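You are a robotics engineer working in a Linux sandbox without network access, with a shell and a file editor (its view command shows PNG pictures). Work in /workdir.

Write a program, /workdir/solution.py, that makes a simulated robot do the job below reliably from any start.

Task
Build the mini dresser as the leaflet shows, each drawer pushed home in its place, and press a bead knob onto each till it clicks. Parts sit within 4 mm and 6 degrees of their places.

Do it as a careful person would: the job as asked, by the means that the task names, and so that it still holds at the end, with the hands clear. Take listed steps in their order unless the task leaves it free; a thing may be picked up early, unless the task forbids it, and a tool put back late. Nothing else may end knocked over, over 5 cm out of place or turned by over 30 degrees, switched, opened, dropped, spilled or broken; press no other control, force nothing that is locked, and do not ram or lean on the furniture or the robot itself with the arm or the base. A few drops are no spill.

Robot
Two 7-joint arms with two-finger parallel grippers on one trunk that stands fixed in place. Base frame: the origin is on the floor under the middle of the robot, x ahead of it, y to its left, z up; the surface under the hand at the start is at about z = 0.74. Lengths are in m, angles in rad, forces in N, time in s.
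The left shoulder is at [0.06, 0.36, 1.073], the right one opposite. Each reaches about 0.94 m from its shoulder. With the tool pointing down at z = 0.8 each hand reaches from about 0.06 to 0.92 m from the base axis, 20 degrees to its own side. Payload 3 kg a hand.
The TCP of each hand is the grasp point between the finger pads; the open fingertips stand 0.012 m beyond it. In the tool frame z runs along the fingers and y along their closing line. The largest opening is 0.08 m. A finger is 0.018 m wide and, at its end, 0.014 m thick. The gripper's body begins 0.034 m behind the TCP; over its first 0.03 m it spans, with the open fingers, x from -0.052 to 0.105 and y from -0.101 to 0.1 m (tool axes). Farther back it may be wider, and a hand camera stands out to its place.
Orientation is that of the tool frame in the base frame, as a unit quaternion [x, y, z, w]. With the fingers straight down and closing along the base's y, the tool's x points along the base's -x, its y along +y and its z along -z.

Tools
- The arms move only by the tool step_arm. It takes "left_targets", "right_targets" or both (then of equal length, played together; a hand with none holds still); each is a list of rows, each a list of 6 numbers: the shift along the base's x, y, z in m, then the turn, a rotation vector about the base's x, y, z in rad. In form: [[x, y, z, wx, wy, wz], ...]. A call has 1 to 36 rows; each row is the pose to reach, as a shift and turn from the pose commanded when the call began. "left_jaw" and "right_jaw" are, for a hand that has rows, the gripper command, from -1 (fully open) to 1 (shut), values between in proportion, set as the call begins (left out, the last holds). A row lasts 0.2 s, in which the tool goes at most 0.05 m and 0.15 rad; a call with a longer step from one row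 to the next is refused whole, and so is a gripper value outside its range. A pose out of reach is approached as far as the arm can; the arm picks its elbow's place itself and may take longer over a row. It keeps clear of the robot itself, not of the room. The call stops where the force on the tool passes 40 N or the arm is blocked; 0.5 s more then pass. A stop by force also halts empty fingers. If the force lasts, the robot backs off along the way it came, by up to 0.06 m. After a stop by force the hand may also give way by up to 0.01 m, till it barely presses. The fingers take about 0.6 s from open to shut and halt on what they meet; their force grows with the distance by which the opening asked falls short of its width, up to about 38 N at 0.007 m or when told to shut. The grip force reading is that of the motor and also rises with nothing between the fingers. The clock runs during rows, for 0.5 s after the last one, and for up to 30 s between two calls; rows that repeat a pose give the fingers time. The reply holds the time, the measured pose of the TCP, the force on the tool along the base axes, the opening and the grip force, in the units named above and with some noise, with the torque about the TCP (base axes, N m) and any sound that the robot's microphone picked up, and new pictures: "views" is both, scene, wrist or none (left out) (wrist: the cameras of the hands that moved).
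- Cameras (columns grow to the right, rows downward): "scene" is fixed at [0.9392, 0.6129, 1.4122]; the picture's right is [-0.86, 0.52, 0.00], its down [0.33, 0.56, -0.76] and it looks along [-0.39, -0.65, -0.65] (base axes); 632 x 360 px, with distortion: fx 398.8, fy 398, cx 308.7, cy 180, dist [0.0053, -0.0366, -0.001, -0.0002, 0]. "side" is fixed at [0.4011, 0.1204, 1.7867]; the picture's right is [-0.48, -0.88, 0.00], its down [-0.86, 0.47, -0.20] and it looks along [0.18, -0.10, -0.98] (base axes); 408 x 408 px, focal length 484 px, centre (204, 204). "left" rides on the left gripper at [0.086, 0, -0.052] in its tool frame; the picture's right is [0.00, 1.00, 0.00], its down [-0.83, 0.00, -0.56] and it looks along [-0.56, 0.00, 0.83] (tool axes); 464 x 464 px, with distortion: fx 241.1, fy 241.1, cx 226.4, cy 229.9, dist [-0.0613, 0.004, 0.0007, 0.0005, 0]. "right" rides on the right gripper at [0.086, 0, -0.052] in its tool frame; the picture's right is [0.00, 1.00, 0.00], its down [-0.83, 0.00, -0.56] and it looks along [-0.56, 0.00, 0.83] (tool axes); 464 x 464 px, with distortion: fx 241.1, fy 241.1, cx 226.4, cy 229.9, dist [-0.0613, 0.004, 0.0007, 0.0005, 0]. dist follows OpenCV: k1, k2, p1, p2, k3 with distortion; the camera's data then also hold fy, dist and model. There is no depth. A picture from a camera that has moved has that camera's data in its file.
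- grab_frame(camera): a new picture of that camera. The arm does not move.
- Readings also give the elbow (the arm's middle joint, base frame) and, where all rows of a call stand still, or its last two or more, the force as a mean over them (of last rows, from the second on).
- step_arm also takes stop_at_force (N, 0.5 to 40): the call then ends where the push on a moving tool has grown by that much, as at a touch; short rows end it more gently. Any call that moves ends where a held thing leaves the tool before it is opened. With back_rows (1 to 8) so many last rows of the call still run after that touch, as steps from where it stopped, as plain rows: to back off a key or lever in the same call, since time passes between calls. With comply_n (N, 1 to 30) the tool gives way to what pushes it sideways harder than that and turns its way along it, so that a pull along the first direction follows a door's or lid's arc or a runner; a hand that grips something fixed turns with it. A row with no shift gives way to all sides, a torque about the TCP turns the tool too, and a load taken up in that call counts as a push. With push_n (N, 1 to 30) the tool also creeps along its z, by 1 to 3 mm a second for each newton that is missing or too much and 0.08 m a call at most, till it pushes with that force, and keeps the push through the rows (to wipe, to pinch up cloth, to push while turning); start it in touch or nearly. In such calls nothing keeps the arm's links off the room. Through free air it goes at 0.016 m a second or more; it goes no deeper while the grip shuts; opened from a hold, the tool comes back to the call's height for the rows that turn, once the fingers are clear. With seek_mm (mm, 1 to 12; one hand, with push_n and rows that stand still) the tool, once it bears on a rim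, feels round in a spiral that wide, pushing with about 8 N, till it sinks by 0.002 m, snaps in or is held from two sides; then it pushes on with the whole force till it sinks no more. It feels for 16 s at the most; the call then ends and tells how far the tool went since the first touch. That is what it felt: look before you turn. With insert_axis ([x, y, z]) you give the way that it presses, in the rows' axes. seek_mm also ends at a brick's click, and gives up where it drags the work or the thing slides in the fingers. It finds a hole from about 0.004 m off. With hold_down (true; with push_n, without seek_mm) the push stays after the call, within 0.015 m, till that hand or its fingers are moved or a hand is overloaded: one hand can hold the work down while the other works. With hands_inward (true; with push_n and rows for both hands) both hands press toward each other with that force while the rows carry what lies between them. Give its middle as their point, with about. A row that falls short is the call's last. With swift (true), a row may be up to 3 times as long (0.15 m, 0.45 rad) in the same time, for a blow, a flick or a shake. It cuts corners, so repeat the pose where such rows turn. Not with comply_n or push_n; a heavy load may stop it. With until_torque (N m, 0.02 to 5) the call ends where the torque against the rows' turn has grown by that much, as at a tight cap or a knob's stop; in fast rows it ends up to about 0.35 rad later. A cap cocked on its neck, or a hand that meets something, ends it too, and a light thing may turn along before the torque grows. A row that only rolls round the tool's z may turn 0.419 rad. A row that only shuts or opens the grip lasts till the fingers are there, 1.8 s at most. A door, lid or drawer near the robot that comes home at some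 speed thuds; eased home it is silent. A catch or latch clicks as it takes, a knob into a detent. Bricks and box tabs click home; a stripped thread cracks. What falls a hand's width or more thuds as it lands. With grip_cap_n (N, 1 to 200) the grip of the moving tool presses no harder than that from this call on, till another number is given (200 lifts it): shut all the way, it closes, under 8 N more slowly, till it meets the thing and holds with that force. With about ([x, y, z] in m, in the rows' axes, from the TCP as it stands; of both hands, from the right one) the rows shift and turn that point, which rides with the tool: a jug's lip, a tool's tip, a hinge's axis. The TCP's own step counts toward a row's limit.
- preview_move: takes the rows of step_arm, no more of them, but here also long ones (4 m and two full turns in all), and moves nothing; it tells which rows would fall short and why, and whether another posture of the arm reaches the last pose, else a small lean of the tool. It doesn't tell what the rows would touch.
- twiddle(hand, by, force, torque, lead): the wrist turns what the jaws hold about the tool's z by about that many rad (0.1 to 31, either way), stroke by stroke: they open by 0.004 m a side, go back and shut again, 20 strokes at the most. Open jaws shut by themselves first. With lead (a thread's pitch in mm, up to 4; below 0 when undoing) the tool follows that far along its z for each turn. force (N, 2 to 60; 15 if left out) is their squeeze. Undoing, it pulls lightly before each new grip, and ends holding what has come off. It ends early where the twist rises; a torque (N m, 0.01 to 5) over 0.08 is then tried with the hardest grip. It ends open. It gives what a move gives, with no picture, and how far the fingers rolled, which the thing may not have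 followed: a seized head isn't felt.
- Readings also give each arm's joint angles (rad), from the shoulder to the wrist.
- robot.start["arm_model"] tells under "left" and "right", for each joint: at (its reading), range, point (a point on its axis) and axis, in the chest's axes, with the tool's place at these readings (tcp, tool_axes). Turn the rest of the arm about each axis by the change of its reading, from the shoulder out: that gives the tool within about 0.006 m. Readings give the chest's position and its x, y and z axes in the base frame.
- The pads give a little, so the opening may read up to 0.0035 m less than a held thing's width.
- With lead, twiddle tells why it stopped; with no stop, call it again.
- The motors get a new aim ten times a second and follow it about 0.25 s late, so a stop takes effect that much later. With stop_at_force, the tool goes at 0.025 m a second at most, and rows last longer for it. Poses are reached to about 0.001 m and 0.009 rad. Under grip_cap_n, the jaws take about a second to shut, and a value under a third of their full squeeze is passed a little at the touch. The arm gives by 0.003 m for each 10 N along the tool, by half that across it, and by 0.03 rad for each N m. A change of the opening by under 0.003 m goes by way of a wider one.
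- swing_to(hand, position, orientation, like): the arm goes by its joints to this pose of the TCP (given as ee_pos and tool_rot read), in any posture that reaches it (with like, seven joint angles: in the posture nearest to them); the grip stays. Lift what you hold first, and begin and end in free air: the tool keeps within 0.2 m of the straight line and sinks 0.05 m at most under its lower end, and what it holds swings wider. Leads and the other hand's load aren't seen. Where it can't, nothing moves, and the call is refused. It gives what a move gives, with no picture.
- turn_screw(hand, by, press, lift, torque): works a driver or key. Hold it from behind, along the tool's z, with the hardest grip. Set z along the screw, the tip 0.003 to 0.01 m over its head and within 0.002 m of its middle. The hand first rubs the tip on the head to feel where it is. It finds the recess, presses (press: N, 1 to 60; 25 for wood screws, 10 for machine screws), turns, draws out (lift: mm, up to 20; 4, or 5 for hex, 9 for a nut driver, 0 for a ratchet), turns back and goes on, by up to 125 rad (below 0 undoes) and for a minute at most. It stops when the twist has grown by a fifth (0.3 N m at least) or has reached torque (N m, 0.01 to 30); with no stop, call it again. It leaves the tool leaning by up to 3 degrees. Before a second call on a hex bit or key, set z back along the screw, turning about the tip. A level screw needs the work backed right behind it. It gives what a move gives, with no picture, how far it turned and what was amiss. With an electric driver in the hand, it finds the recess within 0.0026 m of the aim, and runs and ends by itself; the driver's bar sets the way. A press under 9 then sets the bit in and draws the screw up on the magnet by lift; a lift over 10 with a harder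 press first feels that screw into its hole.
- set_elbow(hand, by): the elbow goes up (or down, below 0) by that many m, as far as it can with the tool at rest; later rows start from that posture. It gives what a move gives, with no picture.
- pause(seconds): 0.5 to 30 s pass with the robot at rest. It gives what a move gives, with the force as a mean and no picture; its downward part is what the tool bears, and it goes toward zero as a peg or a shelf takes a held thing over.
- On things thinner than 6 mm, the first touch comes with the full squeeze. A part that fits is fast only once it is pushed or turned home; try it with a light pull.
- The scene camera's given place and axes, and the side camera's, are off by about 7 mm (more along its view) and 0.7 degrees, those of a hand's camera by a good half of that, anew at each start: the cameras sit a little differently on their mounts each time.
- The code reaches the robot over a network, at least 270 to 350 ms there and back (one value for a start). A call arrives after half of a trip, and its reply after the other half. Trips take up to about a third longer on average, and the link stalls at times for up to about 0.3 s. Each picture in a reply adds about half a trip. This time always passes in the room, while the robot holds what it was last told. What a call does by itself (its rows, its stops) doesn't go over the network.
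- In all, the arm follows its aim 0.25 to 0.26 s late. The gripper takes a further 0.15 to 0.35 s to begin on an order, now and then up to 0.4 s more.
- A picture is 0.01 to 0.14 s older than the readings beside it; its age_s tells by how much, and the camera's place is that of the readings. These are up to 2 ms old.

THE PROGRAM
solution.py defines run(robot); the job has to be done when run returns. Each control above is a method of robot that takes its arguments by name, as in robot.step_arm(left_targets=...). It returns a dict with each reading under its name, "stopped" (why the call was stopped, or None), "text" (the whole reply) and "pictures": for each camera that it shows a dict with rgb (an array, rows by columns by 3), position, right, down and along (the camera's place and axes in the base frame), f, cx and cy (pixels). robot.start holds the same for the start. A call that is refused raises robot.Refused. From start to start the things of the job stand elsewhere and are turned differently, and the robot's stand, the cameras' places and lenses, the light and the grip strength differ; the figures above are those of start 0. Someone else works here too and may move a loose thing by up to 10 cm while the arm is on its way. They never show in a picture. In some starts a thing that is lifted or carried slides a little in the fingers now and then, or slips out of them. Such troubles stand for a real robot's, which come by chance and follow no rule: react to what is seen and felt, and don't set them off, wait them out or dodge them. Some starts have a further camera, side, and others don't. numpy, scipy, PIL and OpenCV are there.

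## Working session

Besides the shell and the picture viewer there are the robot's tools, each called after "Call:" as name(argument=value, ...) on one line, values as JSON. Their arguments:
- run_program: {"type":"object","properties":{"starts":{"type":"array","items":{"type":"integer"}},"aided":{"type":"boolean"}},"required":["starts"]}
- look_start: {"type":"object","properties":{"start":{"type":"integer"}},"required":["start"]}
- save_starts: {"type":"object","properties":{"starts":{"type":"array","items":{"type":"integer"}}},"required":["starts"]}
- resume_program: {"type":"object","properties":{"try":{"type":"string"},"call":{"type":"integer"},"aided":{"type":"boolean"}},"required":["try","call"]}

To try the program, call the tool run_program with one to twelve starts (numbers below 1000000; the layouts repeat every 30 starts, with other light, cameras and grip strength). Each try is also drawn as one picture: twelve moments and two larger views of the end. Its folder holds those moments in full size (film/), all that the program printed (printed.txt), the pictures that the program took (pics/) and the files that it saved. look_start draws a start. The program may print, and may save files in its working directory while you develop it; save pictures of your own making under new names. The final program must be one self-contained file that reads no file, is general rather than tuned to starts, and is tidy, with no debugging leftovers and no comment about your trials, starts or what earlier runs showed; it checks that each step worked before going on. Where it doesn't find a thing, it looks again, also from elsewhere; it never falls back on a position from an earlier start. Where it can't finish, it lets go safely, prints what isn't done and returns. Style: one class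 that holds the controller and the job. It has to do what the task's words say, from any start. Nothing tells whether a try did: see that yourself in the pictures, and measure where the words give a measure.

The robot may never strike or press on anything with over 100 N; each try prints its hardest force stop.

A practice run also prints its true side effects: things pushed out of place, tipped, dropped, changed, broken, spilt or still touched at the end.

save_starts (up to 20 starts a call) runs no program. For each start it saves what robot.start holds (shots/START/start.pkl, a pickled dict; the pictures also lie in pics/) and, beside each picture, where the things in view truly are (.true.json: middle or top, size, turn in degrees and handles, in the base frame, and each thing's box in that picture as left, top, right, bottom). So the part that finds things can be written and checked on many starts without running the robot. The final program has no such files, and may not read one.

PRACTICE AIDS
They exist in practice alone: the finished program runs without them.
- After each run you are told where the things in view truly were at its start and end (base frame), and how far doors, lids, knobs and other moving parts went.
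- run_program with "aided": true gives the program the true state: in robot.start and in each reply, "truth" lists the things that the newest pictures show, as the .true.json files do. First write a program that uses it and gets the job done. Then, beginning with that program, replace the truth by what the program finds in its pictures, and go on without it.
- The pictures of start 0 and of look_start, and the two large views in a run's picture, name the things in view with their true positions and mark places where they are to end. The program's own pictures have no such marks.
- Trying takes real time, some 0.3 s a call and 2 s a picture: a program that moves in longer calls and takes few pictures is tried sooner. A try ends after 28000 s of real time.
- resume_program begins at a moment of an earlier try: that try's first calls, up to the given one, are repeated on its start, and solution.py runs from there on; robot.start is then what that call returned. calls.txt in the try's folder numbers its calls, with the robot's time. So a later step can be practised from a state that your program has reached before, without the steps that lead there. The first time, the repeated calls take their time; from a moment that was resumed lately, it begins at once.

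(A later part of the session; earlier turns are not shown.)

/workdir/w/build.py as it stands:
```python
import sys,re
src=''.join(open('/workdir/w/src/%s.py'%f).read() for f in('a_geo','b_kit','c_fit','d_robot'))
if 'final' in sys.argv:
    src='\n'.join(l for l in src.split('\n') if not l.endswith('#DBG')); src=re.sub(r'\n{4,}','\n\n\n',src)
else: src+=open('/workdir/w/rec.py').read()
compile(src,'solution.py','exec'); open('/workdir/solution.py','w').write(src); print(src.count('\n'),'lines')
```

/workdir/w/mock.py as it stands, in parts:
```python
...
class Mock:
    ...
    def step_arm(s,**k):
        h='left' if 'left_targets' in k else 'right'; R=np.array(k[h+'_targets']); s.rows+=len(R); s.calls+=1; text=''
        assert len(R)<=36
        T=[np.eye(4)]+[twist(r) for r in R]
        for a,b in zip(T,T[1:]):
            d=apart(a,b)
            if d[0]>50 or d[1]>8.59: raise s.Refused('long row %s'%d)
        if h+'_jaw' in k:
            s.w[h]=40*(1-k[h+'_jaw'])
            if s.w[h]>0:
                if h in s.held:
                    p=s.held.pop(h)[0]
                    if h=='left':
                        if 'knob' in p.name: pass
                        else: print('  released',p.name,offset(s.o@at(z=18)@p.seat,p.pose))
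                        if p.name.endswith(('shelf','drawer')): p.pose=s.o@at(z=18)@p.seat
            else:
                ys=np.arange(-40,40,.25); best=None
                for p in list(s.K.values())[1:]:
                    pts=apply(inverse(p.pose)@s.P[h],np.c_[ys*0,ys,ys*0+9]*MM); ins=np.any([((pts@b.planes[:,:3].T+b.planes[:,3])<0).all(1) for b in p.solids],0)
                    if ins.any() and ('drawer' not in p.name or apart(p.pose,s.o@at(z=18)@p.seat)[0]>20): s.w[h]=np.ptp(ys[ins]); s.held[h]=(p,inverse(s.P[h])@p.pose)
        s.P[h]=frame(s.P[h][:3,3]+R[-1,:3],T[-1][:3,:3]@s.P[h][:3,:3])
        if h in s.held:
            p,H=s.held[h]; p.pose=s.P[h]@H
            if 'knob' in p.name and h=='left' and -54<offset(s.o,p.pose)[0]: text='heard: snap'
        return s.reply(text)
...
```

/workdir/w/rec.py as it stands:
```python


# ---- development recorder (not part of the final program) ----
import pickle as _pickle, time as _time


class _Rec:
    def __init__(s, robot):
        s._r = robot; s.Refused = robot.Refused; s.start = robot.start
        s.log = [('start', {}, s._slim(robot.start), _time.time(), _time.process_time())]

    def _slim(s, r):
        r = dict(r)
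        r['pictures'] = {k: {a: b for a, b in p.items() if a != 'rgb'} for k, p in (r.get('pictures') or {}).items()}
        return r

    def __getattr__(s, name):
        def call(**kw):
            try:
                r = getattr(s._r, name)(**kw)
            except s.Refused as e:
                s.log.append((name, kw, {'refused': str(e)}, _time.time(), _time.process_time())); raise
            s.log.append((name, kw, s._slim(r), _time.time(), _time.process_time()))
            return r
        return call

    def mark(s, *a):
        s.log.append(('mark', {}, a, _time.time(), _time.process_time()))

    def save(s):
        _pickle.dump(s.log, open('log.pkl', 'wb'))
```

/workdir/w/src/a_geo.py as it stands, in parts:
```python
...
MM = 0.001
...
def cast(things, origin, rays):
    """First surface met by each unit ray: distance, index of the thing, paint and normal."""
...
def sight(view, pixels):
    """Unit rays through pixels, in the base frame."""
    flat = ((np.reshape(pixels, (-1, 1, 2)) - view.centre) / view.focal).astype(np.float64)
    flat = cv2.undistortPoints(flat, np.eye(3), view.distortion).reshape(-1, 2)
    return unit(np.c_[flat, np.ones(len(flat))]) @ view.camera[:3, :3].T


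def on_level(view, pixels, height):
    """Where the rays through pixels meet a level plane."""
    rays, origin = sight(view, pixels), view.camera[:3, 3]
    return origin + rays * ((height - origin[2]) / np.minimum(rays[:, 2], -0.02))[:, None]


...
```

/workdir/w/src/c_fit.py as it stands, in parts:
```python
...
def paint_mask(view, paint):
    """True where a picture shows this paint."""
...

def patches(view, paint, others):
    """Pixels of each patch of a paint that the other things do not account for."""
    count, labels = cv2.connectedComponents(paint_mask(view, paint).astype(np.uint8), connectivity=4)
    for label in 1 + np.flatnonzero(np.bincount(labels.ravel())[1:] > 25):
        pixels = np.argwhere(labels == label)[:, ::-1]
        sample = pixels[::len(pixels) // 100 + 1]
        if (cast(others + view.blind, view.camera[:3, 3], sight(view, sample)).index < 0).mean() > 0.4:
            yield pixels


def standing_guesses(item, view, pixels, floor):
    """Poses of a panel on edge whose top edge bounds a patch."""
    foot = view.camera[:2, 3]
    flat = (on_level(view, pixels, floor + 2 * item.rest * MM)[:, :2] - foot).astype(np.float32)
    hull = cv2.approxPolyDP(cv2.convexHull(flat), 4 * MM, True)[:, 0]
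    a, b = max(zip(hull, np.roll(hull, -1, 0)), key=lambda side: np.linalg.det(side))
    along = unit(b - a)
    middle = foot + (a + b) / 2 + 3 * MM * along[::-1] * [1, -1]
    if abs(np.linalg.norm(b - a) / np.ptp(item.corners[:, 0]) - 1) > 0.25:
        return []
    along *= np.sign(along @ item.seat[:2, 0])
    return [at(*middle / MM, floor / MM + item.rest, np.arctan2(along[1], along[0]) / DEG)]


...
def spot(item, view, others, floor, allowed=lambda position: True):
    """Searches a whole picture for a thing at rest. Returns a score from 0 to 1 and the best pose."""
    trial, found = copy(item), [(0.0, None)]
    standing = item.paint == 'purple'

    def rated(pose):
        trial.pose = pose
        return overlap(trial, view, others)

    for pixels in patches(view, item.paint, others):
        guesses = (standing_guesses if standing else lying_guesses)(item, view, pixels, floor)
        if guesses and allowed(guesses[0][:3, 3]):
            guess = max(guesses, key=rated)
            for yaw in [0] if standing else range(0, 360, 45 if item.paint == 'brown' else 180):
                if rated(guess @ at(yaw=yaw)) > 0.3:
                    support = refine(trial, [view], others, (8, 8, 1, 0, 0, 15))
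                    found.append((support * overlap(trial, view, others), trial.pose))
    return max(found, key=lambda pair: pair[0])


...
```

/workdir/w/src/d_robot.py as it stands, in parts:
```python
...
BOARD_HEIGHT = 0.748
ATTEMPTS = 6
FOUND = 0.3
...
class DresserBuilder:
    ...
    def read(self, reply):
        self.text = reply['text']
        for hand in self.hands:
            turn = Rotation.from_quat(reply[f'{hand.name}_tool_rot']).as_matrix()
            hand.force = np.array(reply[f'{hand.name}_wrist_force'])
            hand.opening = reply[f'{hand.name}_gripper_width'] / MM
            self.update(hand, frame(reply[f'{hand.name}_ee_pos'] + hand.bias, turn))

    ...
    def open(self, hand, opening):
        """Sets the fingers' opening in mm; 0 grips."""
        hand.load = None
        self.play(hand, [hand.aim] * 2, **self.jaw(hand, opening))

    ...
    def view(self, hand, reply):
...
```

View /workdir/w/a.png

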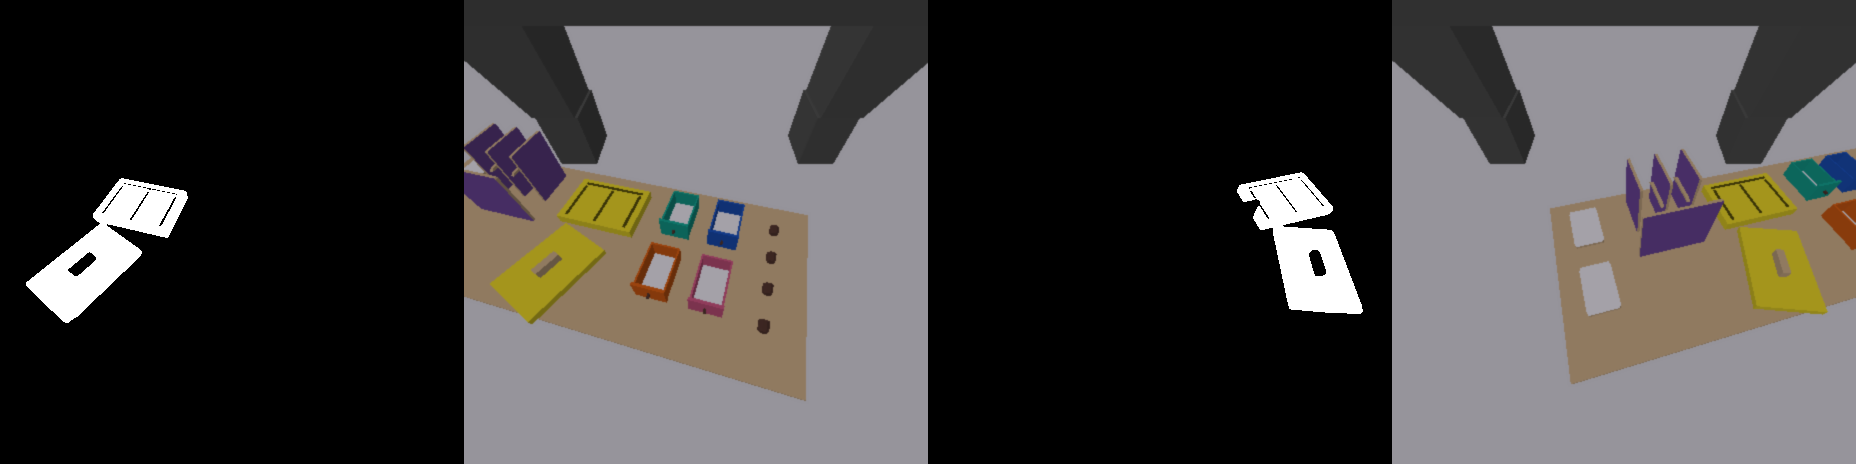

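```bash
cd /workdir/w; python - <<'EOF'
s=open('src/c_fit.py').read()
a=s.index("def patches"); b=s.index("def standing_guesses")
s=s[:a]+'''def halves(view, pixels, floor):
    """Splits a patch in which two things may touch."""
    flat = on_level(view, pixels, floor)[:, :2]
    flat -= flat.mean(0)
    first = flat @ np.linalg.eigh(flat.T @ flat)[1][:, 1] > 0
    for _ in range(8):
        one, other = flat[first].mean(0), flat[~first].mean(0)
        first = (flat - (one + other) / 2) @ (one - other) > 0
    return [pixels[first], pixels[~first]]


def patches(view, paint, others, floor):
    """Pixels of each patch of a paint that the other things do not account for."""
    labels = cv2.connectedComponents(paint_mask(view, paint).astype(np.uint8), connectivity=4)[1]
    for label in 1 + np.flatnonzero(np.bincount(labels.ravel())[1:] > 25):
        whole = np.argwhere(labels == label)[:, ::-1]
        for pixels in [whole] + (halves(view, whole, floor) if paint == 'yellow' else []):
            sample = pixels[::len(pixels) // 100 + 1]
            if (cast(others + view.blind, view.camera[:3, 3], sight(view, sample)).index < 0).mean() > 0.4:
                yield pixels


'''+s[b:]
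s=s.replace("patches(view, item.paint, others)","patches(view, item.paint, others, floor)").replace("(8, 8, 1, 0, 0, 15))","(8, 8, 1, 0, 0, 15), (10, 5, 2.5, 1.5))")
open('src/c_fit.py','w').write(s)
EOF
python build.py; timeout 570 python mock.py 2>&1 | tail -90
```

```text
1190 lines
    cal plinth 0.99
    cal plinth 0.97
    spot back panel 0.83
    spot left panel 0.57
    spot right shelf 0.83
    spot top 0.96
    spot middle panel 0.79
    spot right panel 0.45
    spot left shelf 0.97
step back panel 0 | 13 172 14 32
slid back panel [ 0.1  0.  -0.2  0.   0.2 -0. ] | 20 232 17 38
  released back panel [-0.2 -0.  -1.7 -0.1 -0.2  0. ]
step right panel 0 | 24 251 19 42
slid right panel [-0.  -0.   0.   0.   0.   0.1] | 31 298 22 49
  released right panel [ 0.1 -0.1 -1.7 -0.   0.1  0.1]
step middle panel 0 | 35 317 24 53
slid middle panel [ 0.1  0.  -0.1  0.  -0.   0. ] | 42 354 27 60
  released middle panel [-0.  -0.  -1.9  0.   0.   0. ]
step left panel 0 | 46 373 29 65
slid left panel [-0.   0.  -0.   0.  -0.   0.1] | 53 407 32 71
  released left panel [-0.3 -0.1 -1.9  0.   0.  -0. ]
step right shelf 0 | 57 426 34 75
right shelf: the fingers did not close on the right shelf
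step right shelf 1 | 63 455 35 76
right shelf: the fingers did not close on the right shelf
step right shelf 2 | 69 474 36 78
right shelf: the fingers did not close on the right shelf
step right shelf 3 | 75 493 37 79
right shelf: the fingers did not close on the right shelf
step right shelf 4 | 81 512 38 80
right shelf: the fingers did not close on the right shelf
step right shelf 5 | 87 531 39 82
right shelf: the fingers did not close on the right shelf
Not done: right shelf, left shelf, top, pink drawer, teal drawer, orange drawer, blue drawer, pink knob, teal knob, orange knob, blue knob
95 558 40
```

```bash
cd /workdir/w; python - <<'EOF'
s=open('mock.py').read()
s=s.replace("ys=np.arange(-40,40,.25); best=None","G=np.array(list(product((-6,0,6),np.arange(-s.w0/2,s.w0/2,.25),(0,4,8,11)))); ys=G[:,1]").replace("np.c_[ys*0,ys,ys*0+9]*MM","G*MM").replace("            s.w[h]=40*(1-k[h+'_jaw'])","            s.w0=s.w[h]; s.w[h]=40*(1-k[h+'_jaw'])")
open('mock.py','w').write(s)
EOF
timeout 570 python mock.py 2>&1 | tail -n +20 | tail -90
```

```text
    spot teal knob 0.78
    spot orange knob 0.75
    spot blue knob 0.75
step pink knob 0 | 228 1393 68 171
    spot pink knob 0.73
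hole pink knob 0.9816927 -8.5 | 230 1396 69 173
    fit pink knob 0.07
    fit pink knob 0.08
pink knob: the pink knob is not seen in the fingers
step pink knob 1 | 252 1500 71 179
    spot pink knob 0.73
hole pink knob 0.95690054 8.5 | 254 1520 72 181
    fit pink knob 0.09
    fit pink knob 0.09
pink knob: the pink knob is not seen in the fingers
step pink knob 2 | 276 1609 74 186
    spot pink knob 0.66
hole pink knob 0.95035917 8.5 | 278 1629 75 189
    fit pink knob 0.08
    fit pink knob 0.08
pink knob: the pink knob is not seen in the fingers
step pink knob 3 | 300 1718 77 193
    spot pink knob 0.51
hole pink knob 0.9478348 8.5 | 302 1738 78 196
    fit pink knob 0.08
    fit pink knob 0.09
pink knob: the pink knob is not seen in the fingers
step pink knob 4 | 324 1827 80 202
    spot pink knob 0.66
pink knob: the fingers did not close on the pink knob
step pink knob 5 | 332 1872 82 208
    fit pink knob 0.44
    spot pink knob 0.44
hole pink knob 0.8845284 8.5 | 334 1874 83 211
    fit pink knob 0.40
    fit pink knob 0.15
    spot pink knob 0.63
    fit pink knob 0.09
    fit pink knob 0.09
pink knob: the pink knob is not seen in the fingers
step teal knob 0 | 356 1965 85 217
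    spot teal knob 0.70
hole teal knob 0.98125666 -8.5 | 358 1978 86 219
    fit teal knob 0.06
    fit teal knob 0.07
teal knob: the teal knob is not seen in the fingers
step teal knob 1 | 380 2079 88 225
teal knob: the right hand has no free way
step teal knob 2 | 382 2099 89 228
teal knob: the right hand has no free way
step teal knob 3 | 383 2100 89 228
teal knob: the right hand has no free way
step teal knob 4 | 384 2101 89 228
teal knob: the right hand has no free way
step teal knob 5 | 385 2102 89 229
teal knob: the right hand has no free way
step orange knob 0 | 386 2103 89 229
    spot orange knob 0.73
hole orange knob 0.98415023 -8.5 | 388 2116 90 231
    fit orange knob 0.07
    fit orange knob 0.07
orange knob: the orange knob is not seen in the fingers
step orange knob 1 | 410 2219 92 237
orange knob: could not find the orange knob
step orange knob 2 | 418 2283 99 250
orange knob: could not find the orange knob
step orange knob 3 | 425 2333 105 261
orange knob: could not find the orange knob
step orange knob 4 | 432 2383 111 272
orange knob: could not find the orange knob
step orange knob 5 | 439 2433 117 282
orange knob: could not find the orange knob
step blue knob 0 | 446 2483 123 292
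    spot blue knob 0.72
hole blue knob 0.9502594 8.5 | 448 2492 124 294
    fit blue knob 0.08
    fit blue knob 0.10
blue knob: the blue knob is not seen in the fingers
step blue knob 1 | 470 2603 126 300
blue knob: could not find the blue knob
step blue knob 2 | 478 2667 133 312
blue knob: could not find the blue knob
step blue knob 3 | 485 2717 139 322
blue knob: could not find the blue knob
step blue knob 4 | 492 2767 145 331
blue knob: could not find the blue knob
step blue knob 5 | 499 2817 151 342
blue knob: could not find the blue knob
Not done: pink knob, teal knob, orange knob, blue knob
508 2873 157
```

```bash
cd /workdir/w; sed -i 's/^ATTEMPTS = 6/ATTEMPTS = 2/' src/d_robot.py; python build.py
```

```text
1190 lines
```

Call:
run_program(starts=[60,62,63,65,81,73], aided=true)

```text
start 60: the program ran to its end; ended at 527 s after 275 calls; force stops 2, the hardest at 40 N; side effects: none; picture: runs/013_start60/film.png
truly, at the start (base frame, m): side panel middle [0.71, 0.232, 0.805], turned 0.0 degrees; middle panel middle [0.71, 0.185, 0.805], turned 0.0 degrees; side panel middle [0.71, 0.138, 0.805], turned -180.0 degrees; wide panel middle [0.62, 0.185, 0.805], turned -90.0 degrees; card shelf middle [0.7, 0.33, 0.759], turned -90.0 degrees; card shelf middle [0.575, 0.33, 0.759], turned -90.0 degrees; dresser top middle [0.51, -0.033, 0.761], turned -176.0 degrees; card drawer middle [0.568, -0.25, 0.769], turned -90.0 degrees; card drawer middle [0.693, -0.16, 0.769], turned -90.0 degrees; card drawer middle [0.568, -0.16, 0.769], turned -90.0 degrees; card drawer middle [0.693, -0.25, 0.769], turned -90.0 degrees; bead knob middle [0.712, -0.34, 0.756], turned -90.0 degrees; bead knob middle [0.652, -0.34, 0.756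], turned -90.0 degrees; bead knob middle [0.592, -0.34, 0.756], turned -90.0 degrees; bead knob middle [0.532, -0.34, 0.756], turned -90.0 degrees; mini dresser board middle [0.615, -0.005, 0.75], turned -90.0 degrees
truly, at the end (base frame, m): side panel middle [0.68, 0.053, 0.809], turned 0.0 degrees; middle panel middle [0.68, -0.005, 0.809], turned 0.0 degrees; side panel middle [0.68, -0.063, 0.809], turned 180.0 degrees; wide panel middle [0.727, -0.005, 0.809], turned -90.0 degrees; card shelf middle [0.681, 0.026, 0.812], turned -90.0 degrees; card shelf middle [0.681, -0.035, 0.812], turned -90.0 degrees; dresser top middle [0.686, -0.005, 0.872], turned -90.0 degrees; card drawer middle [0.703, -0.283, 0.769], turned -55.0 degrees; card drawer middle [0.516, 0.076, 0.769], turned -91.0 degrees; card drawer middle [0.524, -0.005, 0.769], turned -91.0 degrees; card drawer middle [0.682, -0.243, 0.795], turned -109.0 degrees; bead knob middle [0.712, -0.34, 0.756], turned -90.0 degrees; bead knob middle [0.652, -0.34, 0.756], turned -90.0 degrees; bead knob middle [0.592, -0.34, 0.756], turned -90.0 degrees; bead knob middle [0.532, -0.34, 0.756], turned -90.0 degrees; mini dresser board middle [0.615, -0.005, 0.75], turned -90.0 degrees
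pink drawer: the right hand has no free way
pink drawer: the right hand has no free way
teal drawer: the teal drawer slipped out of the fingers
teal drawer: the left arm was stopped
orange drawer: the fingers did not close on the orange drawer
orange drawer: the fingers did not close on the orange drawer
blue drawer: the right arm was stopped
blue drawer: the right arm was stopped
Not done: pink drawer, teal drawer, orange drawer, blue drawer, pink knob, teal knob, orange knob, blue knob

start 62: the program ran to its end; ended at 100 s after 43 calls; force stops 0; side effects: none; picture: runs/013_start62/film.png
truly, at the start (base frame, m): side panel middle [0.56, 0.282, 0.805], turned 0.0 degrees; middle panel middle [0.56, 0.235, 0.805], turned 0.0 degrees; side panel middle [0.56, 0.188, 0.805], turned -180.0 degrees; wide panel middle [0.47, 0.235, 0.805], turned -90.0 degrees; card shelf middle [0.55, 0.38, 0.759], turned -90.0 degrees; card shelf middle [0.425, 0.38, 0.759], turned -90.0 degrees; dresser top middle [0.338, 0.125, 0.761], turned 87.0 degrees; card drawer middle [0.418, -0.2, 0.769], turned -90.0 degrees; card drawer middle [0.543, -0.11, 0.769], turned -90.0 degrees; card drawer middle [0.418, -0.11, 0.769], turned -90.0 degrees; card drawer middle [0.543, -0.2, 0.769], turned -90.0 degrees; bead knob middle [0.561, -0.29, 0.756], turned -90.0 degrees; bead knob middle [0.501, -0.29, 0.756], turned -90.0 degrees; bead knob middle [0.441, -0.29, 0.756], turned -90.0 degrees; bead knob middle [0.381, -0.29, 0.756], turned -90.0 degrees; mini dresser leaflet middle [0.743, 0.083, 0.873], turned -87.0 degrees
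truly, at the end (base frame, m): side panel middle [0.56, 0.282, 0.805], turned 0.0 degrees; middle panel middle [0.56, 0.235, 0.805], turned 0.0 degrees; side panel middle [0.56, 0.188, 0.805], turned 180.0 degrees; wide panel middle [0.47, 0.235, 0.805], turned -90.0 degrees; card shelf middle [0.55, 0.38, 0.759], turned -90.0 degrees; card shelf middle [0.425, 0.38, 0.759], turned -90.0 degrees; dresser top middle [0.338, 0.125, 0.761], turned 87.0 degrees; card drawer middle [0.418, -0.2, 0.769], turned -90.0 degrees; card drawer middle [0.543, -0.11, 0.769], turned -90.0 degrees; card drawer middle [0.418, -0.11, 0.769], turned -90.0 degrees; card drawer middle [0.543, -0.2, 0.769], turned -90.0 degrees; bead knob middle [0.561, -0.29, 0.756], turned -90.0 degrees; bead knob middle [0.501, -0.29, 0.756], turned -90.0 degrees; bead knob middle [0.441, -0.29, 0.756], turned -90.0 degrees; bead knob middle [0.381, -0.29, 0.756], turned -90.0 degrees; mini dresser board middle [0.465, 0.045, 0.75], turned -90.0 degrees
back panel: the right arm was stopped
back panel: the right arm was stopped
Not done: back panel, right panel, middle panel, left panel, right shelf, left shelf, top, pink drawer, teal drawer, orange drawer, blue drawer, pink knob, teal knob, orange knob, blue knob

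start 63: the program ran to its end; ended at 830 s after 459 calls; force stops 0; side effects: none; picture: runs/013_start63/film.png
truly, at the start (base frame, m): side panel middle [0.76, 0.282, 0.805], turned 0.0 degrees; middle panel middle [0.76, 0.235, 0.805], turned 0.0 degrees; side panel middle [0.76, 0.188, 0.805], turned -180.0 degrees; wide panel middle [0.67, 0.235, 0.805], turned -90.0 degrees; card shelf middle [0.75, 0.38, 0.759], turned -90.0 degrees; card shelf middle [0.625, 0.38, 0.759], turned -90.0 degrees; dresser top middle [0.572, 0.071, 0.761], turned -27.0 degrees; card drawer middle [0.618, -0.2, 0.769], turned -90.0 degrees; card drawer middle [0.743, -0.11, 0.769], turned -90.0 degrees; card drawer middle [0.618, -0.11, 0.769], turned -90.0 degrees; card drawer middle [0.743, -0.2, 0.769], turned -90.0 degrees; bead knob middle [0.762, -0.29, 0.756], turned -90.0 degrees; bead knob middle [0.702, -0.29, 0.756], turned -90.0 degrees; bead knob middle [0.642, -0.29, 0.756], turned -90.0 degrees; bead knob middle [0.582, -0.29, 0.756], turned -90.0 degrees; mini dresser board middle [0.665, 0.045, 0.75], turned -90.0 degrees
truly, at the end (base frame, m): side panel middle [0.731, 0.103, 0.809], turned 0.0 degrees; middle panel middle [0.731, 0.045, 0.809], turned 0.0 degrees; side panel middle [0.731, -0.013, 0.809], turned -180.0 degrees; wide panel middle [0.778, 0.046, 0.809], turned -90.0 degrees; card shelf middle [0.731, 0.075, 0.812], turned -90.0 degrees; card shelf middle [0.734, 0.015, 0.812], turned -90.0 degrees; dresser top middle [0.737, 0.045, 0.872], turned -90.0 degrees; card drawer middle [0.729, 0.076, 0.787], turned -90.0 degrees; card drawer middle [0.729, 0.015, 0.787], turned -90.0 degrees; card drawer middle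 [0.73, 0.075, 0.836], turned -91.0 degrees; card drawer middle [0.73, 0.016, 0.836], turned -89.0 degrees; bead knob middle [0.576, 0.041, 0.771], turned -90.0 degrees; bead knob middle [0.576, 0.073, 0.756], turned 90.0 degrees; bead knob middle [0.577, 0.05, 0.756], turned -90.0 degrees; bead knob middle [0.576, 0.033, 0.757], turned -90.0 degrees; mini dresser board middle [0.665, 0.045, 0.75], turned -90.0 degrees
pink knob: the pink knob is not seen in the fingers
pink knob: the pink knob is not seen in the fingers
teal knob: the teal knob is not seen in the fingers
teal knob: the teal knob lies where it cannot be gripped
orange knob: the orange knob lies where it cannot be gripped
orange knob: the orange knob lies where it cannot be gripped
blue knob: the blue knob lies where it cannot be gripped
blue knob: the blue knob lies where it cannot be gripped
Not done: pink knob, teal knob, orange knob, blue knob

start 65: the program ran to its end; ended at 34 s after 15 calls; force stops 0; side effects: none; picture: runs/013_start65/film.png
truly, at the start (base frame, m): side panel middle [0.56, 0.332, 0.805], turned 0.0 degrees; middle panel middle [0.56, 0.285, 0.805], turned 0.0 degrees; side panel middle [0.56, 0.238, 0.805], turned -180.0 degrees; wide panel middle [0.47, 0.285, 0.805], turned -90.0 degrees; card shelf middle [0.55, 0.43, 0.759], turned -90.0 degrees; card shelf middle [0.425, 0.43, 0.759], turned -90.0 degrees; dresser top middle [0.385, 0.259, 0.761], turned 87.0 degrees; card drawer middle [0.418, -0.15, 0.769], turned -90.0 degrees; card drawer middle [0.543, -0.06, 0.769], turned -90.0 degrees; card drawer middle [0.418, -0.06, 0.769], turned -90.0 degrees; card drawer middle [0.543, -0.15, 0.769], turned -90.0 degrees; bead knob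 middle [0.561, -0.24, 0.756], turned -90.0 degrees; bead knob middle [0.501, -0.24, 0.756], turned -90.0 degrees; bead knob middle [0.441, -0.24, 0.756], turned -90.0 degrees; bead knob middle [0.381, -0.24, 0.756], turned -90.0 degrees; mini dresser board middle [0.465, 0.095, 0.75], turned -90.0 degrees
truly, at the end (base frame, m): side panel middle [0.56, 0.332, 0.805], turned 0.0 degrees; middle panel middle [0.56, 0.285, 0.805], turned 0.0 degrees; side panel middle [0.56, 0.238, 0.805], turned -180.0 degrees; wide panel middle [0.47, 0.285, 0.805], turned -90.0 degrees; card shelf middle [0.55, 0.43, 0.759], turned -90.0 degrees; card shelf middle [0.425, 0.43, 0.759], turned -90.0 degrees; dresser top middle [0.385, 0.259, 0.761], turned 87.0 degrees; card drawer middle [0.418, -0.15, 0.769], turned -90.0 degrees; card drawer middle [0.543, -0.06, 0.769], turned -90.0 degrees; card drawer middle [0.418, -0.06, 0.769], turned -90.0 degrees; card drawer middle [0.543, -0.15, 0.769], turned -90.0 degrees; bead knob middle [0.561, -0.24, 0.756], turned -90.0 degrees; bead knob middle [0.501, -0.24, 0.756], turned -90.0 degrees; bead knob middle [0.441, -0.24, 0.756], turned -90.0 degrees; bead knob middle [0.381, -0.24, 0.756], turned -90.0 degrees; mini dresser board middle [0.465, 0.095, 0.75], turned -90.0 degrees
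the right arm was stopped
Not done: back panel, right panel, middle panel, left panel, right shelf, left shelf, top, pink drawer, teal drawer, orange drawer, blue drawer, pink knob, teal knob, orange knob, blue knob

start 81: the program ran to its end; ended at 186 s after 124 calls; force stops 0; side effects: none; picture: runs/013_start81/film.png
truly, at the start (base frame, m): side panel middle [0.76, 0.182, 0.805], turned 0.0 degrees; middle panel middle [0.76, 0.135, 0.805], turned 0.0 degrees; side panel middle [0.76, 0.088, 0.805], turned -180.0 degrees; wide panel middle [0.67, 0.135, 0.805], turned -90.0 degrees; card shelf middle [0.75, 0.28, 0.759], turned -90.0 degrees; card shelf middle [0.625, 0.28, 0.759], turned -90.0 degrees; dresser top middle [0.551, 0.151, 0.761], turned -103.0 degrees; card drawer middle [0.618, -0.3, 0.769], turned -90.0 degrees; card drawer middle [0.743, -0.21, 0.769], turned -90.0 degrees; card drawer middle [0.618, -0.21, 0.769], turned -90.0 degrees; card drawer middle [0.743, -0.3, 0.769], turned -90.0 degrees; bead knob middle [0.761, -0.39, 0.756], turned -90.0 degrees; bead knob middle [0.701, -0.39, 0.756], turned -90.0 degrees; bead knob middle [0.641, -0.39, 0.756], turned -90.0 degrees; bead knob middle [0.581, -0.39, 0.756], turned -90.0 degrees; mini dresser board middle [0.665, -0.055, 0.75], turned -90.0 degrees
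truly, at the end (base frame, m): side panel middle [0.76, 0.182, 0.805], turned 0.0 degrees; middle panel middle [0.76, 0.135, 0.805], turned 0.0 degrees; side panel middle [0.76, 0.088, 0.805], turned 180.0 degrees; wide panel middle [0.67, 0.136, 0.805], turned -90.0 degrees; card shelf middle [0.75, 0.28, 0.759], turned -90.0 degrees; card shelf middle [0.625, 0.28, 0.759], turned -90.0 degrees; dresser top middle [0.551, 0.151, 0.761], turned -103.0 degrees; card drawer middle [0.618, -0.3, 0.769], turned -90.0 degrees; card drawer middle [0.743, -0.21, 0.769], turned -90.0 degrees; card drawer middle [0.618, -0.21, 0.769], turned -90.0 degrees; card drawer middle [0.743, -0.3, 0.769], turned -90.0 degrees; bead knob middle [0.761, -0.39, 0.756], turned -90.0 degrees; bead knob middle [0.701, -0.39, 0.756], turned -90.0 degrees; bead knob middle [0.641, -0.39, 0.756], turned -90.0 degrees; bead knob middle [0.581, -0.39, 0.756], turned -90.0 degrees; mini dresser board middle [0.665, -0.055, 0.75], turned -90.0 degrees
back panel: the back panel does not go into its groove
back panel: the back panel does not go into its groove
Not done: back panel, right panel, middle panel, left panel, right shelf, left shelf, top, pink drawer, teal drawer, orange drawer, blue drawer, pink knob, teal knob, orange knob, blue knob

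start 73: the program ran to its end; ended at 901 s after 510 calls; force stops 0; side effects: none; picture: runs/013_start73/film.png
truly, at the start (base frame, m): side panel middle [0.61, 0.182, 0.805], turned 0.0 degrees; middle panel middle [0.61, 0.135, 0.805], turned 0.0 degrees; side panel middle [0.61, 0.088, 0.805], turned -180.0 degrees; wide panel middle [0.52, 0.135, 0.805], turned -90.0 degrees; card shelf middle [0.6, 0.28, 0.759], turned -90.0 degrees; card shelf middle [0.475, 0.28, 0.759], turned -90.0 degrees; dresser top middle [0.422, 0.135, 0.761], turned -90.0 degrees; card drawer middle [0.468, -0.3, 0.769], turned -90.0 degrees; card drawer middle [0.593, -0.21, 0.769], turned -90.0 degrees; card drawer middle [0.468, -0.21, 0.769], turned -90.0 degrees; card drawer middle [0.593, -0.3, 0.769], turned -90.0 degrees; bead knob middle [0.612, -0.39, 0.756], turned -90.0 degrees; bead knob middle [0.552, -0.39, 0.756], turned -90.0 degrees; bead knob middle [0.492, -0.39, 0.756], turned -90.0 degrees; bead knob middle [0.432, -0.39, 0.756], turned -90.0 degrees; mini dresser leaflet middle [0.824, -0.107, 0.873], turned -94.0 degrees
truly, at the end (base frame, m): side panel middle [0.574, 0.003, 0.815], turned 0.0 degrees; middle panel middle [0.574, -0.055, 0.815], turned 0.0 degrees; side panel middle [0.58, -0.112, 0.809], turned -180.0 degrees; wide panel middle [0.626, -0.054, 0.809], turned -90.0 degrees; card shelf middle [0.557, -0.024, 0.816], turned -89.0 degrees; card shelf middle [0.556, -0.085, 0.816], turned -90.0 degrees; dresser top middle [0.566, -0.055, 0.878], turned -90.0 degrees; card drawer middle [0.559, -0.024, 0.787], turned -90.0 degrees; card drawer middle [0.562, -0.084, 0.787], turned -88.0 degrees; card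 drawer middle [0.543, -0.022, 0.838], turned -91.0 degrees; card drawer middle [0.544, -0.084, 0.838], turned -90.0 degrees; bead knob middle [0.426, -0.054, 0.756], turned -91.0 degrees; bead knob middle [0.512, -0.024, 0.787], turned -90.0 degrees; bead knob middle [0.513, -0.086, 0.787], turned -88.0 degrees; bead knob middle [0.497, -0.022, 0.83], turned -91.0 degrees; mini dresser board middle [0.515, -0.055, 0.75], turned -90.0 degrees
blue drawer: the blue drawer is not home
pink knob: the pink knob is not seen in its place
pink knob: the pink knob lies where it cannot be gripped
teal knob: the teal knob is not seen in its place
teal knob: the teal knob lies where it cannot be gripped
orange knob: the orange knob is not seen in its place
orange knob: the orange knob lies where it cannot be gripped
blue knob: the right arm was stopped
blue knob: the right arm was stopped
Not done: pink knob, teal knob, orange knob, blue knob
```

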